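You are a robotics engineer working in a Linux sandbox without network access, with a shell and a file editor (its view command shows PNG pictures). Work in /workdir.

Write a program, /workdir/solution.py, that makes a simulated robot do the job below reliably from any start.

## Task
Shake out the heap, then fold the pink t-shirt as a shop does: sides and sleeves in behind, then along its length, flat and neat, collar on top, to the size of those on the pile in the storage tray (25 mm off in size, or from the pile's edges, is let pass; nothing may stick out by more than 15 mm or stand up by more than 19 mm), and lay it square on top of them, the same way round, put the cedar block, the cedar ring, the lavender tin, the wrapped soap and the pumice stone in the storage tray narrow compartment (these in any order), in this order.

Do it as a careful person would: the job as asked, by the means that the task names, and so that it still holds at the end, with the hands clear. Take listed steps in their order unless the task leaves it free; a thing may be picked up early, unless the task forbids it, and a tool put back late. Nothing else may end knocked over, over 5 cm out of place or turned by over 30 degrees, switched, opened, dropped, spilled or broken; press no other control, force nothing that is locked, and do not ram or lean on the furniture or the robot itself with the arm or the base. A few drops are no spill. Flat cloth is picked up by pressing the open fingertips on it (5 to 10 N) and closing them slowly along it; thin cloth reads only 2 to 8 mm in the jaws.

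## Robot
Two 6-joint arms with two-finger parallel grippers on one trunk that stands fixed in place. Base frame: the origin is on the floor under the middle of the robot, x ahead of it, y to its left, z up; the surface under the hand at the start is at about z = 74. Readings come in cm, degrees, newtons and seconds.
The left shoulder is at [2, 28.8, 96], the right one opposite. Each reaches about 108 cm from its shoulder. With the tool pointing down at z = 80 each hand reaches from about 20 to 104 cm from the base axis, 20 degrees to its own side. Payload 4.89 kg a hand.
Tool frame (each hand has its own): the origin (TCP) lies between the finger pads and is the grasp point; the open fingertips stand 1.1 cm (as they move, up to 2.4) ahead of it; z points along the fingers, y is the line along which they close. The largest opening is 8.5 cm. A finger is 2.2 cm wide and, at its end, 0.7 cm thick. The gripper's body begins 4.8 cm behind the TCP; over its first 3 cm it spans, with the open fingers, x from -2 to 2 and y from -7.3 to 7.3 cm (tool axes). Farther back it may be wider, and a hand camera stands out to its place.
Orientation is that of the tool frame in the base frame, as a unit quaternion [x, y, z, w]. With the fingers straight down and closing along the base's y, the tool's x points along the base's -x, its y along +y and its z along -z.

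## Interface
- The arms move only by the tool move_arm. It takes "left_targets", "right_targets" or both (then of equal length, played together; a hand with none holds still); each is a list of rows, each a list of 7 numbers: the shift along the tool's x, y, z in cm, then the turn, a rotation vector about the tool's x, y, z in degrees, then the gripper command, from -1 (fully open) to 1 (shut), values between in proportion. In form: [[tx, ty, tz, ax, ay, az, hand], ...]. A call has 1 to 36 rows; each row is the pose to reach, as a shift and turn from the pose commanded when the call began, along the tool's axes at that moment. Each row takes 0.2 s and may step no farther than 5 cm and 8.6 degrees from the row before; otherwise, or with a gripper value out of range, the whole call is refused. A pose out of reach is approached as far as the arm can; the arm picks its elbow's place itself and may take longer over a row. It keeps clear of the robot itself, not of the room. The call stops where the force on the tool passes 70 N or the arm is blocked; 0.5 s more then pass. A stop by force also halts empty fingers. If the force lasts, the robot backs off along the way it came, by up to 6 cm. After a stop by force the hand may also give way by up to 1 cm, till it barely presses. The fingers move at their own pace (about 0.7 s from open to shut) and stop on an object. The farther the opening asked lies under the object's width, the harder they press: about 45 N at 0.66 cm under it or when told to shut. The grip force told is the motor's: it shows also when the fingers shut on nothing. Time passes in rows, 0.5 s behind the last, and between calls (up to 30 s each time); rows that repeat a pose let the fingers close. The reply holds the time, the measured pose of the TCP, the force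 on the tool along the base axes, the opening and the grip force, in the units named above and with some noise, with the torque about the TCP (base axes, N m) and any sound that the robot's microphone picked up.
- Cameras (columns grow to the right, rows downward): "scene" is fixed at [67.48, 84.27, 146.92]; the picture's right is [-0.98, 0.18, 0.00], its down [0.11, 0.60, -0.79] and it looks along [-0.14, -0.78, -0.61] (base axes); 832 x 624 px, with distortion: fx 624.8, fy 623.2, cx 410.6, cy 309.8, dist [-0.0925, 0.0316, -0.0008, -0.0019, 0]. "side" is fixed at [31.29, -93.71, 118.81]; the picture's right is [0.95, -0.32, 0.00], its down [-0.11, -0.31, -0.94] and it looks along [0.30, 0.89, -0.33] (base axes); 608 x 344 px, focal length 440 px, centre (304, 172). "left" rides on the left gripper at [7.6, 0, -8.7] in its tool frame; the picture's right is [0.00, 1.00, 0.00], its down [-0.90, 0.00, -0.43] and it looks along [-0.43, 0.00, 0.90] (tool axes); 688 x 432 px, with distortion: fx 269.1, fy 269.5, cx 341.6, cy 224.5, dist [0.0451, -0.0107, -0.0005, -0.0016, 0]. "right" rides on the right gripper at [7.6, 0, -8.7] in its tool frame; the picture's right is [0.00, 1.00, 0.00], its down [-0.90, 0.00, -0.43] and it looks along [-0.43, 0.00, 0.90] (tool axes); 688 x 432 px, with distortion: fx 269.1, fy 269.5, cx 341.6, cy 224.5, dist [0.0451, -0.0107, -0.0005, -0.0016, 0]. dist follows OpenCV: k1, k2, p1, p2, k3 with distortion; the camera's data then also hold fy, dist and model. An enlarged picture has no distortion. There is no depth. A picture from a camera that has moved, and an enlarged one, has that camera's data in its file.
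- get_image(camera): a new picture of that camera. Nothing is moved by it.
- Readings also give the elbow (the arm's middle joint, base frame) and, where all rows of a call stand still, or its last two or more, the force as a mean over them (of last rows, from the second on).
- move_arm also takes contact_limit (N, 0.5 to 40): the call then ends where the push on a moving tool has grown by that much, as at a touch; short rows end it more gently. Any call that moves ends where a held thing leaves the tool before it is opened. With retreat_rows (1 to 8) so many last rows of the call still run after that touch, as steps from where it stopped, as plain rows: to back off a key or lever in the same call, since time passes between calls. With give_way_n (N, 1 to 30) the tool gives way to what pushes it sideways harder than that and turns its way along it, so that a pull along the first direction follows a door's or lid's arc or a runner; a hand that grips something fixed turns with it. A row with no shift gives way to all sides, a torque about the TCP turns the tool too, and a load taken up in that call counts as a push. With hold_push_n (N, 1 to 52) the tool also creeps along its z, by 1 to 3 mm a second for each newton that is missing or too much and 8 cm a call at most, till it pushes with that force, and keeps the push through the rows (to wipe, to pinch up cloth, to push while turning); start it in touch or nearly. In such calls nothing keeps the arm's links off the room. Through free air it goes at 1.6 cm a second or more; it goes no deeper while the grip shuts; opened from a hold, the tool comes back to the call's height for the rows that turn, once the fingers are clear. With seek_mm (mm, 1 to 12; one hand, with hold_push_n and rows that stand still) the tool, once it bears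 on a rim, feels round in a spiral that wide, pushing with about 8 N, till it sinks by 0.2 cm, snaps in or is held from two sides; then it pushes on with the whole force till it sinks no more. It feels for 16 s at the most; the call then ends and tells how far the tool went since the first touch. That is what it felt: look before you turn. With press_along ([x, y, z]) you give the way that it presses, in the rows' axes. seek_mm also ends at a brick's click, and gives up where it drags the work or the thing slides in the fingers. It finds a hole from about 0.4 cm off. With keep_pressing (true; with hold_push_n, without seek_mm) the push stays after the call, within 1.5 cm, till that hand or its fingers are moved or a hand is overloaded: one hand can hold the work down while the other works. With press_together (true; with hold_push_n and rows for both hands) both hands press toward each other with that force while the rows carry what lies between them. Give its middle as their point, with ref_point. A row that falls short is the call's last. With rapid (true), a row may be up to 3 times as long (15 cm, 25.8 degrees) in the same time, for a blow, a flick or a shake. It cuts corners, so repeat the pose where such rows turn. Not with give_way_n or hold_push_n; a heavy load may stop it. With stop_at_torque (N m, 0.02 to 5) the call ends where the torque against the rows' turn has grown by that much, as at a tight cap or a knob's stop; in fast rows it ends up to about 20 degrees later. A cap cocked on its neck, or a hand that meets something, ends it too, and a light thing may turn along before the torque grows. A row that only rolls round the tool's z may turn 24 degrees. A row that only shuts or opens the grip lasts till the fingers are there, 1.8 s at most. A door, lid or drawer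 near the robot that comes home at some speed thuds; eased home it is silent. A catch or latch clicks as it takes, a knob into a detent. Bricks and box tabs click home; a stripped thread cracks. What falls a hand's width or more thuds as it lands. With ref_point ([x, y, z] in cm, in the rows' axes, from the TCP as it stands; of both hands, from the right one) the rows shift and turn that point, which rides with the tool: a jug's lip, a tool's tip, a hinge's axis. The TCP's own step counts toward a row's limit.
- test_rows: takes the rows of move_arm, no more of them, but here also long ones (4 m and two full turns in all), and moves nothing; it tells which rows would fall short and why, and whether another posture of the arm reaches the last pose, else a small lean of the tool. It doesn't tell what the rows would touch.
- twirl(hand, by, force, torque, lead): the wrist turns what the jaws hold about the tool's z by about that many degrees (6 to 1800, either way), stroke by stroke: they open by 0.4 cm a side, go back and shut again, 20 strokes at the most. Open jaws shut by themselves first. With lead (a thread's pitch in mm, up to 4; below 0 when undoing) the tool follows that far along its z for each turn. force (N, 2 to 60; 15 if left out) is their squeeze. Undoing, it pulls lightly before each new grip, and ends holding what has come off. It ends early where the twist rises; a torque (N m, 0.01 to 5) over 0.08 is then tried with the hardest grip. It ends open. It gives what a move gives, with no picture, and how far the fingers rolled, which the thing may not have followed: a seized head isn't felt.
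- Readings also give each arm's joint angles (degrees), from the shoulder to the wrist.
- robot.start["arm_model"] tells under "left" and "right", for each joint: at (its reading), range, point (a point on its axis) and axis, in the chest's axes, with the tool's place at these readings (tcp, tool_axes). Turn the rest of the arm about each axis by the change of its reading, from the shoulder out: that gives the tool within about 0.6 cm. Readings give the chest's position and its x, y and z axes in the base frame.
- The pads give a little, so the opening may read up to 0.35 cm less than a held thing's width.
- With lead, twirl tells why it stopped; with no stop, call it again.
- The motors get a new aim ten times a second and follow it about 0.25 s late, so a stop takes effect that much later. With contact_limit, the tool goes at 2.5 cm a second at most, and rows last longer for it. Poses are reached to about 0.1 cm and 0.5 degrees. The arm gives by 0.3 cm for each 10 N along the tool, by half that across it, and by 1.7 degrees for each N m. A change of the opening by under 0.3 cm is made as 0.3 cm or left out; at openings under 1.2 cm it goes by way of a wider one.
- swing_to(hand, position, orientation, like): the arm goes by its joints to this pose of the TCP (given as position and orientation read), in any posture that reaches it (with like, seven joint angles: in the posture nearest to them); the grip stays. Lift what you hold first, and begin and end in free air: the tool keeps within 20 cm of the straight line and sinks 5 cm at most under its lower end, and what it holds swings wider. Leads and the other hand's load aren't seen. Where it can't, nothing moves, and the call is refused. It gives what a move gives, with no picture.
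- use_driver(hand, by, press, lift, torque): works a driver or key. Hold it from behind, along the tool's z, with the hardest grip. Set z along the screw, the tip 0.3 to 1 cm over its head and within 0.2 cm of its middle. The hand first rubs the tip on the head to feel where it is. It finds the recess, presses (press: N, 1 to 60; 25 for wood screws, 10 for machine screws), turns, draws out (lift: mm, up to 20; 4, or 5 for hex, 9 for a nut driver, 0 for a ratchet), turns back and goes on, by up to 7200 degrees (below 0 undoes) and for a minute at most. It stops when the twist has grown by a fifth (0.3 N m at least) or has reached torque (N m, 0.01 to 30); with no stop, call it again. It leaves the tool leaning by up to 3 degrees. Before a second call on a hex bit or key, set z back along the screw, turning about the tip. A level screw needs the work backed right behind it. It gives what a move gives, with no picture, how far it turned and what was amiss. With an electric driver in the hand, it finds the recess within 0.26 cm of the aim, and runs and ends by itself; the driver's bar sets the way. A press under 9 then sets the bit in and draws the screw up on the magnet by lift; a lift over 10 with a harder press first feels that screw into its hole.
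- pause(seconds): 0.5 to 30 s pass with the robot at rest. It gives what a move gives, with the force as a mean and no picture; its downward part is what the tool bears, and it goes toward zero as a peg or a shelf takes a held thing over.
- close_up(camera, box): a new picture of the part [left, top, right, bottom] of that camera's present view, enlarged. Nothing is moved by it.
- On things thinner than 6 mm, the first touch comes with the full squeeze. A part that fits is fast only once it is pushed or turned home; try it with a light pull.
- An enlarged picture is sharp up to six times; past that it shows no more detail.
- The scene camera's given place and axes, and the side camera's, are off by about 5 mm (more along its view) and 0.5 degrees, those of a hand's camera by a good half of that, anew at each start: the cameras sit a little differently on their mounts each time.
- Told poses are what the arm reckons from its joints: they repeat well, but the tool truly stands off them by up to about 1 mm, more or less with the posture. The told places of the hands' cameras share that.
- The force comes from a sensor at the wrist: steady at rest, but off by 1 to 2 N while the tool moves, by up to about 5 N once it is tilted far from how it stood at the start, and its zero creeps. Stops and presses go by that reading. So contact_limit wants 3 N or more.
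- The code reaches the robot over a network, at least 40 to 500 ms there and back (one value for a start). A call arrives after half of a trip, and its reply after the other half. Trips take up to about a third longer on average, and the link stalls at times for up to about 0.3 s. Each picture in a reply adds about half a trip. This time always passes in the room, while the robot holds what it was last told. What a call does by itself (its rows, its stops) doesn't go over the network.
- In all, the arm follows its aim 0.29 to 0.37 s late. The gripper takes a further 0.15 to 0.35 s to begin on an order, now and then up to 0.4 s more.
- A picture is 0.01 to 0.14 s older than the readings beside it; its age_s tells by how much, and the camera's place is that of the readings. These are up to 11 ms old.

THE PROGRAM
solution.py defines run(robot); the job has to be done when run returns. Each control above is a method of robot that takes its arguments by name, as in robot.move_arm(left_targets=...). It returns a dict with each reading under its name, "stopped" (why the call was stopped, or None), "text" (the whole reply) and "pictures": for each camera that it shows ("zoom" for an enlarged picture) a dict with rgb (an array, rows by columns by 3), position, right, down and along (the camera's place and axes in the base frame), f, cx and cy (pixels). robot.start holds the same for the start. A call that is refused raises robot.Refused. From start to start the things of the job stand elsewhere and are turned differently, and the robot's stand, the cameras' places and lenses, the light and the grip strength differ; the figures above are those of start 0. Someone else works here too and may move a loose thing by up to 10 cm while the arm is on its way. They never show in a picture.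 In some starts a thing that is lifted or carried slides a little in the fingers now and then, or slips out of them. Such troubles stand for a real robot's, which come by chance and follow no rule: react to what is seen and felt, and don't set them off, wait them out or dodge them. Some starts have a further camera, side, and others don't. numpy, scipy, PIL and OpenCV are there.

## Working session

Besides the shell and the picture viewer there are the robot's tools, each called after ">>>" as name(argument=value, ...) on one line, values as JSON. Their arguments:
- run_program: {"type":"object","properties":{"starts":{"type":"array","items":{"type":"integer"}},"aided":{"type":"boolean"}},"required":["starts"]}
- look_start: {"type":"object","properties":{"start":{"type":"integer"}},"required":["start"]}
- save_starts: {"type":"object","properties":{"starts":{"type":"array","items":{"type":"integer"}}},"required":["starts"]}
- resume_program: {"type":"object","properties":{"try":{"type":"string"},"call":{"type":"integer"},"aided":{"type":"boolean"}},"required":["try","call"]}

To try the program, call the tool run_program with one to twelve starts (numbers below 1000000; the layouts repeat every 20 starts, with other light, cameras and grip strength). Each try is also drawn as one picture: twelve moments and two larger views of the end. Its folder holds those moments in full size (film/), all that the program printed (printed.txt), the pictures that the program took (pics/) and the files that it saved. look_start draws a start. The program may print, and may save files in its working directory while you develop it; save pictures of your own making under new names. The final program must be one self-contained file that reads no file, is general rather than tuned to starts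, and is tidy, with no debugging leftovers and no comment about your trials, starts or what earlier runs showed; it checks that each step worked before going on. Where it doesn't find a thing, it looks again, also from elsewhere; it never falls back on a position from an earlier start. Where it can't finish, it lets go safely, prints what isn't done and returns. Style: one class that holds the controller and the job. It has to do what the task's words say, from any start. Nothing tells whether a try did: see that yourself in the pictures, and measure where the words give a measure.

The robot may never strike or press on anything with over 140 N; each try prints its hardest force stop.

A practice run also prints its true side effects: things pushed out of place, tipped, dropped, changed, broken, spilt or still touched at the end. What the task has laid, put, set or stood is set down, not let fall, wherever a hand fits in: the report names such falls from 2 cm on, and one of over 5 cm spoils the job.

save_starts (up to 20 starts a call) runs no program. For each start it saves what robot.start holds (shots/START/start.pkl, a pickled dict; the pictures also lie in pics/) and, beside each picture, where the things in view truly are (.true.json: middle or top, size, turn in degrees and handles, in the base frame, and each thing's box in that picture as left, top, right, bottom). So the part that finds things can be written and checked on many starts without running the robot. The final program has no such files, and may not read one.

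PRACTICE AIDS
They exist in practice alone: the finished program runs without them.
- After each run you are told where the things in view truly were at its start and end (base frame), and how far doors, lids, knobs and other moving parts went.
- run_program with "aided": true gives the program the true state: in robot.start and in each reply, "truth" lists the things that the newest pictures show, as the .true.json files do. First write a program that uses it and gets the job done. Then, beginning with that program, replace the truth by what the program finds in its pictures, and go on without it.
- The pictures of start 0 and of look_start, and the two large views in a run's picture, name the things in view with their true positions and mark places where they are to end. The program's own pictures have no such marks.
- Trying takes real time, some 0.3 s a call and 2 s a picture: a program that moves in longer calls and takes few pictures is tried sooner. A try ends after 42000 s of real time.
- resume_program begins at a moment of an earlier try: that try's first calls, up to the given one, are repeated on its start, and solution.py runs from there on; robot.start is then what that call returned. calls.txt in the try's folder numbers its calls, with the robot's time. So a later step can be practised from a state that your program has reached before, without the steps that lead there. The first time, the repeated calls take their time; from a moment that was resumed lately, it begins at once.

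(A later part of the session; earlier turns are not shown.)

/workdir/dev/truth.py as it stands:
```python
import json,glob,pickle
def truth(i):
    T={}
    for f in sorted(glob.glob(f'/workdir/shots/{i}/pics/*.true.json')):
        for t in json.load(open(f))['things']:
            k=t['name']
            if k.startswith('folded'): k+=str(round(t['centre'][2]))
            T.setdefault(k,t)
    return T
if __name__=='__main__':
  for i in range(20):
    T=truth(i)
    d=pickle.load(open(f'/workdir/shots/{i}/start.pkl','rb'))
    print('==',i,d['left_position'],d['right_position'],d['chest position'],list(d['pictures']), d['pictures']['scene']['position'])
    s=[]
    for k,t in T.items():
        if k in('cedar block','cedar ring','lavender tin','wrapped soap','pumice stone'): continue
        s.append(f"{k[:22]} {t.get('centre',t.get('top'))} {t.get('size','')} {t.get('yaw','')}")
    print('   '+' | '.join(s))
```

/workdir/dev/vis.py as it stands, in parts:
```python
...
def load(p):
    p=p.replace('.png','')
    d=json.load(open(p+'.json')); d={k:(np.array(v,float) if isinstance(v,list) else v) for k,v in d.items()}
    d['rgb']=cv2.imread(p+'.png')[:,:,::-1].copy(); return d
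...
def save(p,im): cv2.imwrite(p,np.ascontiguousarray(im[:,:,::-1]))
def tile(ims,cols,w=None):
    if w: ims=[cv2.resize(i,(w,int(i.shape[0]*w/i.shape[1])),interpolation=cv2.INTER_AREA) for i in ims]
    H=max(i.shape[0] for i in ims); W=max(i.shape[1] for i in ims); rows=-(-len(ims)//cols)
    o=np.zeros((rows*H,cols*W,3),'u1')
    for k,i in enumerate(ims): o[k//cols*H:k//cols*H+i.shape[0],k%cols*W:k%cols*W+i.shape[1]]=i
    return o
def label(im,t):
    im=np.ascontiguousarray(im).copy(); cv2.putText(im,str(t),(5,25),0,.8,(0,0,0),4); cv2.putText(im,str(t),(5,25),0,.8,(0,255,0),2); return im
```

```bash
cd /workdir; cat dev/vis.py dev/kin.py dev/mock.py; ls runs/004_start7 runs/004_start7/pics runs/004_start7/film; cat runs/004_start7/log.txt
```

```text
import json, numpy as np, cv2
def load(p):
    p=p.replace('.png','')
    d=json.load(open(p+'.json')); d={k:(np.array(v,float) if isinstance(v,list) else v) for k,v in d.items()}
    d['rgb']=cv2.imread(p+'.png')[:,:,::-1].copy(); return d
def project(c,P):
    D=np.asarray(P,float)-c['position']; z=D@c['along']; zz=np.where(z>1e-3,z,1e-3); x=D@c['right']/zz; y=D@c['down']/zz
    ok=(z>1)&(x*x+y*y<2.6)
    if 'dist' in c and c['dist'] is not None:
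        k1,k2,p1,p2,k3=c['dist']; r=x*x+y*y; s=1+r*(k1+r*(k2+r*k3))
        x,y=x*s+2*p1*x*y+p2*(r+2*x*x),y*s+p1*(r+2*y*y)+2*p2*x*y
    u=c['cx']+c['f']*x; v=c['cy']+c.get('fy',c['f'])*y
    return np.where(ok,u,-1e4),np.where(ok,v,-1e4)
def ortho(c,z=74,x=(10,115),y=(-105,75),res=.2):
    xs=np.arange(x[1],x[0],-res); ys=np.arange(y[1],y[0],-res)
    X,Y=np.meshgrid(xs,ys,indexing='ij'); u,v=project(c,np.stack([X,Y,np.full_like(X,z)],-1))
    return cv2.remap(c['rgb'],u.astype('f4'),v.astype('f4'),cv2.INTER_LINEAR)
def grid(im,x=(10,115),y=(-105,75),res=.2,step=10):
    im=im.copy()
    for a in range(int(np.ceil(x[0]/step))*step,int(x[1]),step):
        r=int((x[1]-a)/res); cv2.putText(im,str(a),(0,r),0,.4,(255,255,0),1)
        for b in range(int(np.ceil(y[0]/step))*step,int(y[1]),step):
            cv2.drawMarker(im,(int((y[1]-b)/res),r),(0,255,255),0,5)
    for b in range(int(np.ceil(y[0]/step))*step,int(y[1]),step): cv2.putText(im,str(b),(int((y[1]-b)/res)-8,10),0,.4,(255,255,0),1)
    return im
def save(p,im): cv2.imwrite(p,np.ascontiguousarray(im[:,:,::-1]))
def tile(ims,cols,w=None):
    if w: ims=[cv2.resize(i,(w,int(i.shape[0]*w/i.shape[1])),interpolation=cv2.INTER_AREA) for i in ims]
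    H=max(i.shape[0] for i in ims); W=max(i.shape[1] for i in ims); rows=-(-len(ims)//cols)
    o=np.zeros((rows*H,cols*W,3),'u1')
    for k,i in enumerate(ims): o[k//cols*H:k//cols*H+i.shape[0],k%cols*W:k%cols*W+i.shape[1]]=i
    return o
def label(im,t):
    im=np.ascontiguousarray(im).copy(); cv2.putText(im,str(t),(5,25),0,.8,(0,0,0),4); cv2.putText(im,str(t),(5,25),0,.8,(0,255,0),2); return im
import numpy as np
from scipy.spatial.transform import Rotation as Rot
def ik(hand,p,R):
    """returns (q, points, problem)"""
    p=np.array(p,float); R=np.array(R,float)
    if hand=='right':
        M=np.diag([1,-1,1.]); p=M@p; R=M@R@M
    b=np.array([6,42,96.]); w=p-R[:,2]*24.2-b; D=np.hypot(w[0],w[1]); bad=[]
    if D<13.5: return None,None,'axis'
    phi=np.arctan2(w[1],w[0])+np.arcsin(13.4/D)
    f=np.array([np.cos(phi),np.sin(phi),0]); l=np.array([-f[1],f[0],0]); z=R[:,2]
    a=np.cross(z,l); s=np.linalg.norm(a); a=a/max(s,1e-9)
    q6=np.degrees(np.arccos(np.clip(-z@l,-1,1)))
    w1=w-10*a; r,h=w1@f,w1[2]; d=np.hypot(r,h)
    c=(d*d-42.5**2-39.2**2)/(2*42.5*39.2)
    if c>np.cos(np.radians(2)): bad.append(f'reach+{d-81.68:.1f}')
    q4=np.arccos(np.clip(c,-1,1)); q2=np.arctan2(r,h)-np.arctan2(39.2*np.sin(q4),42.5+39.2*np.cos(q4))
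    q5=np.degrees(q2+q4-np.arctan2(a@f,a[2]))+90
    if q5>300: q5-=360
    q7=np.degrees(np.arctan2(-R[:,0]@np.cross(-z,a),-R[:,0]@a))
    q=np.array([-np.degrees(phi),np.degrees(q2),np.degrees(q4),q5,q6,q7])
    for i,(lo,hi) in enumerate([(-170,170),(-95,112),(0,164),(-66,273),(12,168),(-175,175)]):
        if not lo<=q[i]<=hi: bad.append(f'q{i}={q[i]:.0f}')
    e=b+42.5*(np.sin(q2)*f+np.cos(q2)*np.array([0,0,1.])); W1=b+r*f+np.array([0,0,h])
    pts=np.array([b-13.8*l,e-13.8*l,e,W1,W1-13.4*l,b+w,p-R[:,2]*8,p])
    if hand=='right': pts=pts*[1,-1,1]
    return q,pts,' '.join(bad)
RAD=np.array([6,6,5,5,5,4.8,2.5])
def gap(A,B):
    t=np.linspace(0,1,9)[None,:,None]
    a=(A[:-1,None]*(1-t)+A[1:,None]*t).reshape(-1,3); b=(B[:-1,None]*(1-t)+B[1:,None]*t).reshape(-1,3); r=np.repeat(RAD,9)
    return (np.linalg.norm(a[:,None]-b[None],axis=2)-r[:,None]-r[None]).min()
if __name__=='__main__':
    R=Rot.from_quat([0,1,0,0]).as_matrix()
    print(ik('left',[54.5,13.38,108.55],R)[0],ik('right',[57.82,-43.97,102.72],R)[0])
import sys,pickle,os,numpy as np,cv2
from scipy.spatial.transform import Rotation as Rot
from scipy.spatial import Delaunay
from scipy.sparse import csr_matrix,csgraph
sys.path.insert(0,'/workdir/dev')
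from kin import ik,gap
from truth import truth
from vis import project
HALF=[(25,0),(25,45),(34,41),(41,56),(23,67),(9,71),(0,68)]
TABLE=[(23,55),(18,60),(28,50),(28,60),(28,50),(23,55),(28,60),(23,45),(28,50),(28,60),(23,55),(23,60),(28,50),(23,50),(23,65),(28,65),(23,65),(23,55),(28,60),(23,45)]
class Cloth:
    def __init__(s,c,rng):
        O=np.array(HALF+[(-x,y) for x,y in HALF[-2::-1]],float); P=[]
        for a,b in zip(O,np.roll(O,-1,0)):
            n=max(1,round(np.linalg.norm(b-a)/3)); P+=[a+(b-a)*i/n for i in range(n)]
        Of=O.astype('f4')
        P+=[(x+1.5*(j%2),y) for j,y in enumerate(np.arange(0,75,2.6)) for x in np.arange(-45,45,3) if cv2.pointPolygonTest(Of,(float(x+1.5*(j%2)),float(y)),True)>1.6]
        s.uv=U=np.array(P,float); T=Delaunay(U).simplices
        s.T=T=np.array([t for t in T if cv2.pointPolygonTest(Of,tuple(map(float,U[t].mean(0))),True)>.2])
        E={}
        for t in T:
            for i in range(3): E.setdefault(tuple(sorted((t[i],t[(i+1)%3]))),[]).append(t[(i+2)%3])
        e=np.array(list(E)); bnd=np.array([v for v in E.values() if len(v)==2]); s.E=np.vstack([e,bnd]); s.k=np.r_[np.ones(len(e)),np.full(len(bnd),.02)]
        s.L=np.linalg.norm(U[s.E[:,0]]-U[s.E[:,1]],axis=1); n=len(U); m=len(s.E)
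        s.A=csr_matrix((np.r_[np.ones(m),-np.ones(m)],(np.r_[np.arange(m),np.arange(m)],s.E.T.ravel())),(m,n)); s.At=s.A.T.tocsr()
        D=np.linalg.norm(U[:,None]-U[None],axis=2); s.G=csgraph.shortest_path(csr_matrix(np.where(D<8,D,0)))
        s.own=[np.argmin(np.linalg.norm(U-q,axis=1)) for q in[(-25,0),(25,0),(-HALF[3][0],HALF[3][1]),HALF[3],HALF[-1]]]
        X=U-U.mean(0)
        for i in range(7):
            a=rng.uniform(0,6.3); d=np.array([np.cos(a),np.sin(a)]); t=X@d; k=np.quantile(t,.65); X=X-2*np.maximum(t-k,0)[:,None]*d
        s.x=np.c_[X-X.mean(0)+c[:2],74.3+rng.uniform(0,2,n)]; s.v=np.zeros((n,3)); s.pin={}; s.lay=rng.uniform(0,.05,n)
    def step(s,poses,dt,box):
        if not s.pin and np.abs(s.v).max()<1: return
        s.v[:,2]-=981*dt; s.v*=1-2.0*dt; y=s.x+s.v*dt
        tg=[(i,poses[h][0]+o@poses[h][1].T) for h,(i,o) in s.pin.items()]
        for i,t in tg:
            d=y-t[0]; r=np.linalg.norm(d,axis=1)+1e-9; y-=d*(np.maximum(r-s.G[i[0]]-1,0)/r)[:,None]
        on=(s.x[:,0]>box[0])&(s.x[:,1]<box[1])&(s.x[:,2]>73)
        for it in range(10):
            d=s.A@y; r=np.sqrt((d*d).sum(1))+1e-9; y-=s.At@(d*(s.k*(1-s.L/r)*.25)[:,None])
            for i,t in tg: y[i]=t
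        pen=np.where(on,np.maximum(74.3-y[:,2],0),0); y[:,2]+=pen
        m=y[:,:2]-s.x[:,:2]; r=np.linalg.norm(m,axis=1)+1e-9; y[:,:2]-=m*np.minimum(1,.8*pen/r)[:,None]
        s.v=(y-s.x)/dt; s.x=y
def rect(c,size,yaw,z):
    a=np.radians(yaw); u=np.array([np.cos(a),np.sin(a)]); v=np.array([-u[1],u[0]])
    return np.array([[*(np.array(c[:2])+u*i*size[0]/2+v*j*size[1]/2),z] for i,j in((1,1),(1,-1),(-1,-1),(-1,1))])
class Robot:
    class Refused(Exception): pass
    def __init__(s,i,seed=0,out='/tmp/mock'):
        s.d=pickle.load(open(f'/workdir/shots/{i}/start.pkl','rb')); s.T=truth(i); s.t=0; s.out=out; os.makedirs(out,exist_ok=True); s.n=0
        s.P={h:(np.array(s.d[h+'_position']),Rot.from_quat(s.d[h+'_orientation']).as_matrix()) for h in('left','right')}; s.g={'left':-1,'right':-1}
        c=np.array(s.T['pink t-shirt']['centre']); s.c=Cloth(c,np.random.default_rng(seed+i))
        s.x0,s.y1=TABLE[i]
        s.start=dict(s.d); s.start['truth']=s.truth(); s.warn=set(); s.frames=[]
    def truth(s):
        t=dict(s.T['pink t-shirt']); x=s.c.x; t.update(centre=x.mean(0).round(1).tolist(),own_corners=x[s.c.own[:4]].round(1).tolist(),neck=x[s.c.own[4]].round(1).tolist(),top_z=round(x[:,2].max(),1))
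        return [t]+[v for k,v in s.T.items() if k!='pink t-shirt']
    def read(s,stopped=None):
        r={'clock':s.t,'stopped':stopped,'text':'','pictures':{},'truth':s.truth()}
        F={h:np.zeros(3) for h in s.P}
        if len(s.c.pin)==2:
            d=s.P['left'][0]-s.P['right'][0]; n=np.linalg.norm(d); f=max(0,n-s.c.G[np.ix_(s.c.pin['left'][0],s.c.pin['right'][0])].min())*1.5
            F['left']=-d/n*f; F['right']=d/n*f
        for h,(p,R) in s.P.items():
            q=ik(h,p,R)[0]
            r.update({h+'_position':p.round(2).tolist(),h+'_orientation':Rot.from_matrix(R).as_quat().tolist(),h+'_wrist_force':F[h].round(1).tolist(),h+'_torque':[0,0,0],h+'_gripper_width':round(max((1-s.g[h])*4.25,.5*(h in s.c.pin)),2),h+'_grip_force':40*(s.g[h]>.9),h+'_joint angles':[0]*7 if q is None else [*q[:2],0,*q[2:]]})
        return r
    def move_arm(s,left_targets=None,right_targets=None,rapid=False,hold_push_n=None,contact_limit=None,**kw):
        tr={h:np.array(v,float) for h,v in(('left',left_targets),('right',right_targets)) if v is not None}; s.n+=1
        N={len(v) for v in tr.values()}; assert len(N)==1; N=N.pop(); assert 1<=N<=36
        P0=dict(s.P); k=3 if rapid else 1; seq={}
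        for h,v in tr.items():
            assert v.shape[1]==7 and np.isfinite(v).all() and abs(v[:,6]).max()<=1
            w=np.vstack([np.zeros(7),v]); Rs=Rot.from_rotvec(w[:,3:6],degrees=True)
            assert np.linalg.norm(np.diff(w[:,:3],axis=0),axis=1).max()<=5*k,'step'
            assert np.degrees((Rs[:-1].inv()*Rs[1:]).magnitude()).max()<=8.6*k,'turn'
            seq[h]=[(P0[h][0]+P0[h][1]@a[:3],P0[h][1]@r) for a,r in zip(w,Rs.as_matrix())]
            if hold_push_n: seq[h]=[(np.r_[p[:2],min(p[2],76.5)],R) for p,R in seq[h]]
        for i in range(N+2):
            j=min(i,N-1)
            for f in np.arange(1,21)/20:
                if i<N:
                    for h in tr: s.P[h]=(seq[h][j][0]*(1-f)+seq[h][j+1][0]*f,seq[h][j+1][1])
                s.c.step(s.P,.01,(s.x0,s.y1))
            for h in tr:
                g=tr[h][j,6]
                if g>.9>=s.g[h]:
                    o=(s.c.x-s.P[h][0])@s.P[h][1]; d=np.linalg.norm(o-[0,0,2],axis=1); idx=np.argsort(d)[:2]
                    if d[idx[0]]<3.5 or (s.P[h][0][2]<90 and np.hypot(*o[idx[0],:2])<3.5 and s.t<40): s.c.pin[h]=(idx,o[idx]*[1,0,0]+[0,0,1.5])
                if g<.7: s.c.pin.pop(h,None)
                s.g[h]=g
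            S={h:ik(h,*s.P[h]) for h in s.P}
            w=[f'{h} {S[h][2]} at {s.P[h][0].round()}' for h in S if S[h][2]]
            if all(v[1] is not None for v in S.values()):
                g=gap(S['left'][1],S['right'][1])
                if g<3: w.append(f'arms gap {g:.1f}')
                for h in S:
                    if S[h][1][:,0].max()>s.x0+77: w.append(f'{h} wall')
            for x in w:
                key=(s.n,x[:9])
                if key not in s.warn: s.warn.add(key); print(f'   !! call {s.n} row {i}:',x)
        s.t+=N*.2+.5
        s.frames.append(s.render(dict(position=np.array([0,25,190.]),right=np.array([0,-1.,0]),down=np.array([-.866,0,-.5]),along=np.array([.5,0,-.866]),f=200,cx=160,cy=130),(240,320),True))
        return s.read()
    def pause(s,seconds):
        for i in range(int(seconds*100)): s.c.step(s.P,.01,(s.x0,s.y1))
        s.t+=seconds; return s.read()
    def render(s,c,shape,arms=False):
        im=np.full((*shape,3),(190,185,205),'u1'); T=s.T
        def poly(Q,col,fine=8):
            Q=np.vstack([np.linspace(a,b,fine,endpoint=False) for a,b in zip(Q,np.roll(Q,-1,0))]); u,v=project(c,Q); k=u>-9e3
            if k.sum()>2: cv2.fillPoly(im,[(np.c_[u,v][k]*16).astype('i4')],col,shift=4)
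        poly(rect((s.x0+40,s.y1-70),(80,140),0,74),(190,150,105),60)
        t=T['storage tray']; poly(rect(t['centre'],t['size'],t['yaw'],77),(200,195,188))
        t=T['folded pink t-shirt77']; poly(rect(t['centre'],t['size'],t['yaw'],78.4),(185,115,132))
        u,v=project(c,s.c.x); Q=np.c_[u,v][s.c.T]; X=s.c.x[s.c.T]; n=np.cross(X[:,1]-X[:,0],X[:,2]-X[:,0]); n/=np.linalg.norm(n,axis=1)[:,None]+1e-9
        for i in np.argsort(-np.linalg.norm(X.mean(1)-c['position'],axis=1)):
            if Q[i].min()>-9e3:
                k=(.7+.3*abs(n[i,2]))*(1 if n[i]@c['along']<0 else .88); cv2.fillConvexPoly(im,(Q[i]*16).astype('i4'),(200*k,130*k,148*k),shift=4)
        if arms:
            for h in s.P:
                p=ik(h,*s.P[h])[1]
                if p is not None: u,v=project(c,p); cv2.polylines(im,[np.c_[u,v].astype('i4')],False,(0,0,0),2)
            cv2.putText(im,f'{s.n} {s.t:.0f}s',(3,14),0,.5,(0,0,0),1)
        return im
    def cam(s,camera):
        c=dict(s.d['pictures'][camera])
        if camera in s.P:
            p,R=s.P[camera]; c.update(position=p+R@[7.6,0,-8.7],right=R[:,1],down=R@[-.9027,0,-.4303],along=R@[-.4303,0,.9027])
        return c
    def get_image(s,camera):
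        c=s.cam(camera); c['rgb']=s.render(c,c['rgb'].shape[:2]); s.t+=.2
        if camera in s.P:
            cv2.fillPoly(c['rgb'],[np.array([[0,380],[150,330],[215,270],[240,272],[235,330],[190,432],[0,432]]),np.array([[688,380],[535,330],[470,270],[442,272],[447,330],[495,432],[688,432]])],(30,30,30))
        cv2.imwrite(f'{s.out}/{s.n:03}_{camera}.png',c['rgb'][:,:,::-1]); return {'pictures':{camera:c},'stopped':None}
    def close_up(s,camera,box):
        c=s.cam(camera); H,W=c['rgb'].shape[:2]; k=min(W/(box[2]-box[0]),W/(box[3]-box[1])); c.pop('dist',None); c.pop('fy',None)
        c.update(f=c['f']*k,cx=(c['cx']-box[0])*k,cy=(c['cy']-box[1])*k); c['rgb']=s.render(c,(int((box[3]-box[1])*k),int((box[2]-box[0])*k))); s.t+=.2
        return {'pictures':{'zoom':c},'stopped':None}
if __name__=='__main__':
    import runpy,shutil,traceback
    from vis import tile,save
    shutil.rmtree('/tmp/mock',ignore_errors=True)
    r=Robot(int(sys.argv[1]),int(sys.argv[2]) if len(sys.argv)>2 else 0); os.chdir('/tmp/mock')
    try: runpy.run_path('/workdir/solution.py')['run'](r)
    except Exception: traceback.print_exc()
    print('time',r.t); save('/workdir/dev/o.png',tile(r.frames[-36:],6))
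runs/004_start7:
calls.txt
film
film.png
log.txt
pics
printed.txt
solution.py

runs/004_start7/film:
00_0s.png
01_19s.png
02_24s.png
03_31s.png
04_43s.png
05_52s.png
06_68s.png
07_73s.png
08_82s.png
09_97s.png
10_105s.png
11_110s.png

runs/004_start7/pics:
000_left.json
000_left.png
000_right.json
000_right.png
000_scene.json
000_scene.png
000_side.json
000_side.png
005_left.json
005_left.png
010_right.json
010_right.png
011_scene.json
011_scene.png
014_right.json
014_right.png
015_scene.json
015_scene.png
020_right.json
020_right.png
021_scene.json
021_scene.png
025_left.json
025_left.png
026_scene.json
026_scene.png
029_left.json
029_left.png
030_scene.json
030_scene.png
035_left.json
035_left.png
036_scene.json
036_scene.png
038_scene.json
038_scene.png
039_left.json
039_left.png
040_right.json
040_right.png
042_scene.json
042_scene.png
044_left.json
044_left.png
045_scene.json
045_scene.png
055_scene.json
055_scene.png
056_left.json
056_left.png
057_right.json
057_right.png
061_left.json
061_left.png
062_right.json
062_right.png
063_scene.json
063_scene.png
064_zoom.json
064_zoom.png
0s c0.0 start 7  | l 55.8 5.0 106.5 F 0.0 0.0 0.0 w8.51 | r 56.6 -55.2 105.4 F 0.0 0.0 0.0 w8.51
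      T 58.7 -6.0 74.3 , 48.3 -8.6 74.2 , 57.4 5.7 75.2 , 56.2 -12.7 74.1 , 38.4 -3.6 74.4 top 88.4 open 0.12
9s c4.2 tub  | l 60.4 31.9 80.5 F 0.3 0.0 0.2 w0.29 | r 51.3 -31.8 120.0 F 0.1 -0.5 0.2 w8.51
      T 58.7 -6.0 74.3 , 48.3 -8.6 74.2 , 57.4 5.7 75.2 , 56.2 -12.7 74.1 , 38.4 -3.6 74.4 top 88.4 open 0.12
46s c10.8 tub away  | l 79.8 22.9 99.9 F 0.4 0.4 -0.2 w4.0 | r 51.3 -31.8 120.0 F -0.1 -0.4 1.0 w8.51
      T 58.7 -6.0 74.3 , 48.3 -8.6 74.2 , 57.4 5.8 75.1 , 56.2 -12.7 74.1 , 38.4 -3.6 74.4 top 88.4 open 0.12
{'name': 'clothes tub', 'centre': [91.3, 22.9, 78.5], 'size': [23.2, 29.0, 9.0], 'yaw': 0.0, 'tilt': 0, 'foot_top_z': [74.0, 83.0]}
57s c14.3 over heap  | l 49.2 -6.7 120.0 F 0.0 -0.2 -0.3 w8.51 | r 48.9 -36.6 122.7 F 0.7 0.5 -0.4 w8.51
      T 58.7 -6.0 74.3 , 48.3 -8.6 74.2 , 57.4 5.8 75.1 , 56.2 -12.7 74.1 , 38.4 -3.6 74.4 top 88.4 open 0.12
197s c18.9 top pinch  | l 49.3 -6.7 86.0 F -0.2 0.2 0.3 w0.43 | r 48.9 -36.6 122.7 F 0.6 0.3 -0.5 w8.51
      T 58.7 -6.0 74.3 , 48.3 -8.6 74.2 , 57.3 5.8 75.1 , 56.2 -12.7 74.1 , 38.4 -3.6 74.4 top 87.6 open 0.12
413s c24.3 hang  | l 44.6 0.1 166.0 F 6.3 -0.4 -0.5 w0.4 | r 48.9 -36.6 122.7 F 0.7 -0.1 -0.3 w8.51
      T 56.9 -5.0 141.8 , 55.7 3.6 135.8 , 42.4 -0.9 121.8 , 51.3 -7.8 131.2 , 45.5 -2.7 130.9 top 168.9 open 0.09
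low 122.00000000000071 844
639s c30.9 drag  | l 45.3 31.9 93.0 F -0.6 -0.4 -0.8 w0.4 | r 46.9 -8.0 112.0 F 0.1 0.1 0.4 w8.51
      T 53.9 17.6 74.6 , 45.7 17.7 74.2 , 36.8 -3.2 74.1 , 51.1 1.8 74.1 , 42.9 3.5 75.2 top 94.4 open 0.2
tip [35.25       -3.66666667 74.3       ] [-2.95995684e-01 -9.55189277e-01 -1.92089616e-13]
786s c34.4 down  | l 45.3 31.9 93.0 F -0.3 -0.4 -1.0 w0.4 | r 36.1 -0.9 76.4 F 0.0 -0.1 0.9 w6.05
      T 53.9 17.6 74.6 , 45.7 17.7 74.2 , 36.7 -3.1 74.1 , 51.1 1.8 74.1 , 42.8 3.5 75.2 top 94.5 open 0.2
1055s c41.4 pinch w6 n1 push7  | l 45.3 31.9 93.0 F -0.5 -0.5 -0.9 w0.4 | r 36.2 -0.9 76.6 F 0.6 0.4 7.7 w0.56
      T 53.9 17.6 74.6 , 45.7 17.7 74.2 , 35.8 -2.2 75.9 , 51.0 1.8 74.1 , 42.4 3.5 75.3 top 94.5 open 0.19

1097s c42.7 raised  | l 45.3 31.9 93.0 F -0.2 -0.3 -0.8 w0.4 | r 36.1 -1.0 86.3 F -0.2 0.7 -1.0 w0.56
      T 54.0 17.6 74.5 , 45.7 17.7 74.2 , 35.8 -2.3 85.6 , 50.1 1.3 74.4 , 41.5 2.7 79.5 top 94.5 open 0.19
1377s c51.8 hang  | l 48.8 36.6 122.6 F 2.7 0.8 -1.5 w8.51 | r 45.2 -0.2 166.0 F -0.8 -0.5 -2.3 w0.52
      T 39.4 -1.2 92.8 , 51.2 3.7 115.1 , 45.6 0.0 164.7 , 52.1 -0.5 101.5 , 40.8 -1.4 135.2 top 168.0 open 0.08
low 94.40000000000032 3712
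1618s c57.0 drag  | l 46.9 8.0 112.0 F -0.1 0.0 -0.3 w8.51 | r 45.0 -31.9 122.1 F -1.0 1.3 -1.1 w0.52
      T 41.3 0.2 74.2 , 51.2 -18.9 76.0 , 44.5 -31.9 120.8 , 51.9 -11.1 74.1 , 42.9 -35.6 87.7 top 122.3 open 0.2
tip [40.58823529  1.61764706 74.3       ] [-1.49548754e-01  9.88754353e-01 -2.32283447e-13]
1785s c60.8 down  | l 40.9 -1.3 76.4 F 0.5 -0.4 0.4 w5.96 | r 45.1 -31.9 122.2 F -0.6 1.3 -1.3 w0.52
      T 41.3 -0.1 74.1 , 51.2 -18.9 76.1 , 44.5 -31.9 120.9 , 51.9 -11.1 74.1 , 42.4 -35.0 87.8 top 122.3 open 0.2
2099s c67.7 pinch w6 n1 push7  | l 41.1 -1.3 76.6 F 1.7 0.4 8.5 w0.79 | r 45.1 -31.9 122.2 F -1.1 1.0 -1.1 w0.52
      T 40.8 1.4 74.3 , 51.2 -18.9 76.1 , 44.5 -31.9 120.9 , 51.9 -11.1 74.1 , 42.3 -35.0 87.8 top 122.3 open 0.19

2169s c69.1 raised  | l 40.9 -1.3 86.3 F -0.1 0.1 -0.8 w0.79 | r 45.1 -31.9 122.2 F -1.2 1.3 -1.3 w0.52
      T 40.7 1.4 83.9 , 51.7 -18.9 76.2 , 44.5 -31.9 120.9 , 51.9 -11.1 74.1 , 42.3 -35.0 87.8 top 122.3 open 0.19
2375s c73.0 both  | l 48.1 37.0 139.9 F 2.4 -4.3 1.4 w0.85 | r 48.0 -30.9 139.9 F -0.1 2.1 -1.1 w0.56
      T 48.1 37.4 136.2 , 52.4 14.3 112.4 , 47.5 -30.9 138.6 , 55.0 21.4 99.2 , 51.7 -13.4 109.7 top 142.0 open 0.12
2583s c77.1 lay diagonal  | l 33.1 36.0 100.0 F 0.7 -1.7 -0.1 w0.85 | r 33.0 -29.9 100.0 F 0.1 1.4 -0.2 w0.56
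      T 31.2 35.8 96.8 , 41.5 14.9 74.2 , 31.8 -29.9 99.2 , 52.8 21.4 74.1 , 46.1 -13.6 74.2 top 100.4 open 0.27
{'left': np.int64(0), 'right': np.int64(2)}
2775s c81.4 look S  | l 52.9 21.5 120.1 F -0.2 0.2 -0.7 w8.51 | r 33.0 -30.0 100.0 F 0.4 0.6 -0.5 w0.52
      T 32.9 36.6 74.2 , 40.2 8.4 74.2 , 31.9 -30.0 99.2 , 51.1 17.2 74.1 , 49.5 -18.5 74.3 top 99.8 open 0.33
2862s c84.7 down  | l 48.7 15.6 76.3 F 0.1 -0.1 0.6 w5.99 | r 33.0 -30.0 100.0 F 0.5 0.8 -0.4 w0.52
      T 32.9 36.6 74.2 , 40.2 8.4 74.2 , 31.9 -29.9 99.2 , 51.0 17.2 74.1 , 49.5 -18.5 74.4 top 99.8 open 0.33
3070s c91.7 pinch w6 n1 push7  | l 48.8 15.6 76.7 F 1.3 0.0 7.6 w0.59 | r 33.0 -30.0 100.0 F 0.4 1.1 -0.5 w0.52
      T 32.9 36.6 74.2 , 40.2 8.4 74.2 , 31.9 -29.9 99.2 , 51.2 17.3 74.5 , 50.4 -17.4 74.5 top 99.8 open 0.33

3122s c93.2 raised  | l 48.8 15.7 91.4 F 0.3 -0.3 -0.7 w0.49 | r 33.0 -30.0 100.0 F 0.4 0.9 -0.4 w0.52
      T 32.9 36.7 74.2 , 41.8 8.4 74.2 , 31.9 -29.9 99.2 , 51.5 17.3 89.0 , 50.7 -13.3 75.2 top 99.8 open 0.31
3249s c96.9 both  | l 47.9 31.1 149.9 F 3.2 -2.5 1.1 w0.49 | r 48.0 -25.0 150.0 F -0.9 0.4 -1.0 w0.52
      T 48.8 30.1 98.8 , 52.0 -15.6 97.8 , 47.5 -25.1 148.7 , 51.9 31.3 150.5 , 56.2 3.4 132.4 top 151.8 open 0.18
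3287s c97.8 stretch 29  | l 47.9 32.0 150.1 F 3.0 -2.6 1.3 w0.49 | r 48.0 -26.0 150.0 F -0.8 0.9 -0.4 w0.52
      T 46.8 30.0 99.1 , 51.1 -15.6 98.2 , 47.5 -26.0 148.7 , 51.9 32.2 150.6 , 54.3 3.3 132.7 top 151.9 open 0.14
3319s c98.8 stretch 30  | l 48.0 33.0 150.0 F 3.0 -2.9 1.9 w0.49 | r 48.0 -27.0 150.0 F -0.8 1.5 -1.3 w0.56
      T 48.0 29.7 99.3 , 50.9 -15.7 98.6 , 47.5 -27.0 148.6 , 52.0 33.3 150.5 , 53.0 3.3 133.6 top 151.8 open 0.12
3349s c99.7 stretch 31  | l 48.0 34.0 150.0 F 2.9 -4.0 1.5 w0.49 | r 48.0 -28.0 150.1 F -1.0 2.9 -0.7 w0.56
      T 47.7 29.3 99.8 , 50.5 -15.9 99.5 , 47.5 -28.1 148.7 , 52.0 34.4 150.5 , 52.5 3.4 135.0 top 151.8 open 0.11
3503s c105.2 lay  | l 30.9 33.2 80.0 F 0.5 -0.5 -0.1 w0.49 | r 31.1 -26.8 80.0 F 0.7 1.1 0.4 w0.56
      T 66.2 30.9 74.2 , 74.2 -12.4 74.1 , 29.9 -26.9 79.3 , 34.0 33.8 77.5 , 43.7 4.5 74.6 top 80.0 open 0.64
3551s c109.5 look  | l 48.0 25.0 124.9 F 0.9 0.2 0.1 w8.51 | r 47.9 -19.0 125.0 F 0.0 0.2 0.2 w8.51
      T 66.2 30.9 74.2 , 74.2 -12.4 74.1 , 29.4 -27.4 76.2 , 31.8 35.9 76.3 , 43.7 4.4 74.6 top 77.9 open 0.66
```

```bash
cd /workdir; cat > /tmp/t1.py <<'E'
import sys; sys.path.insert(0,'dev')
from vis import *
import glob
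ims=[]
for n in ['038_scene','042_scene','044_left','045_scene','055_scene','063_scene']:
    ims.append(label(load('runs/004_start7/pics/'+n)['rgb'],n))
save('dev/o.png',tile(ims,3,640))
E
python3 /tmp/t1.py
```

```text
(no output)
```

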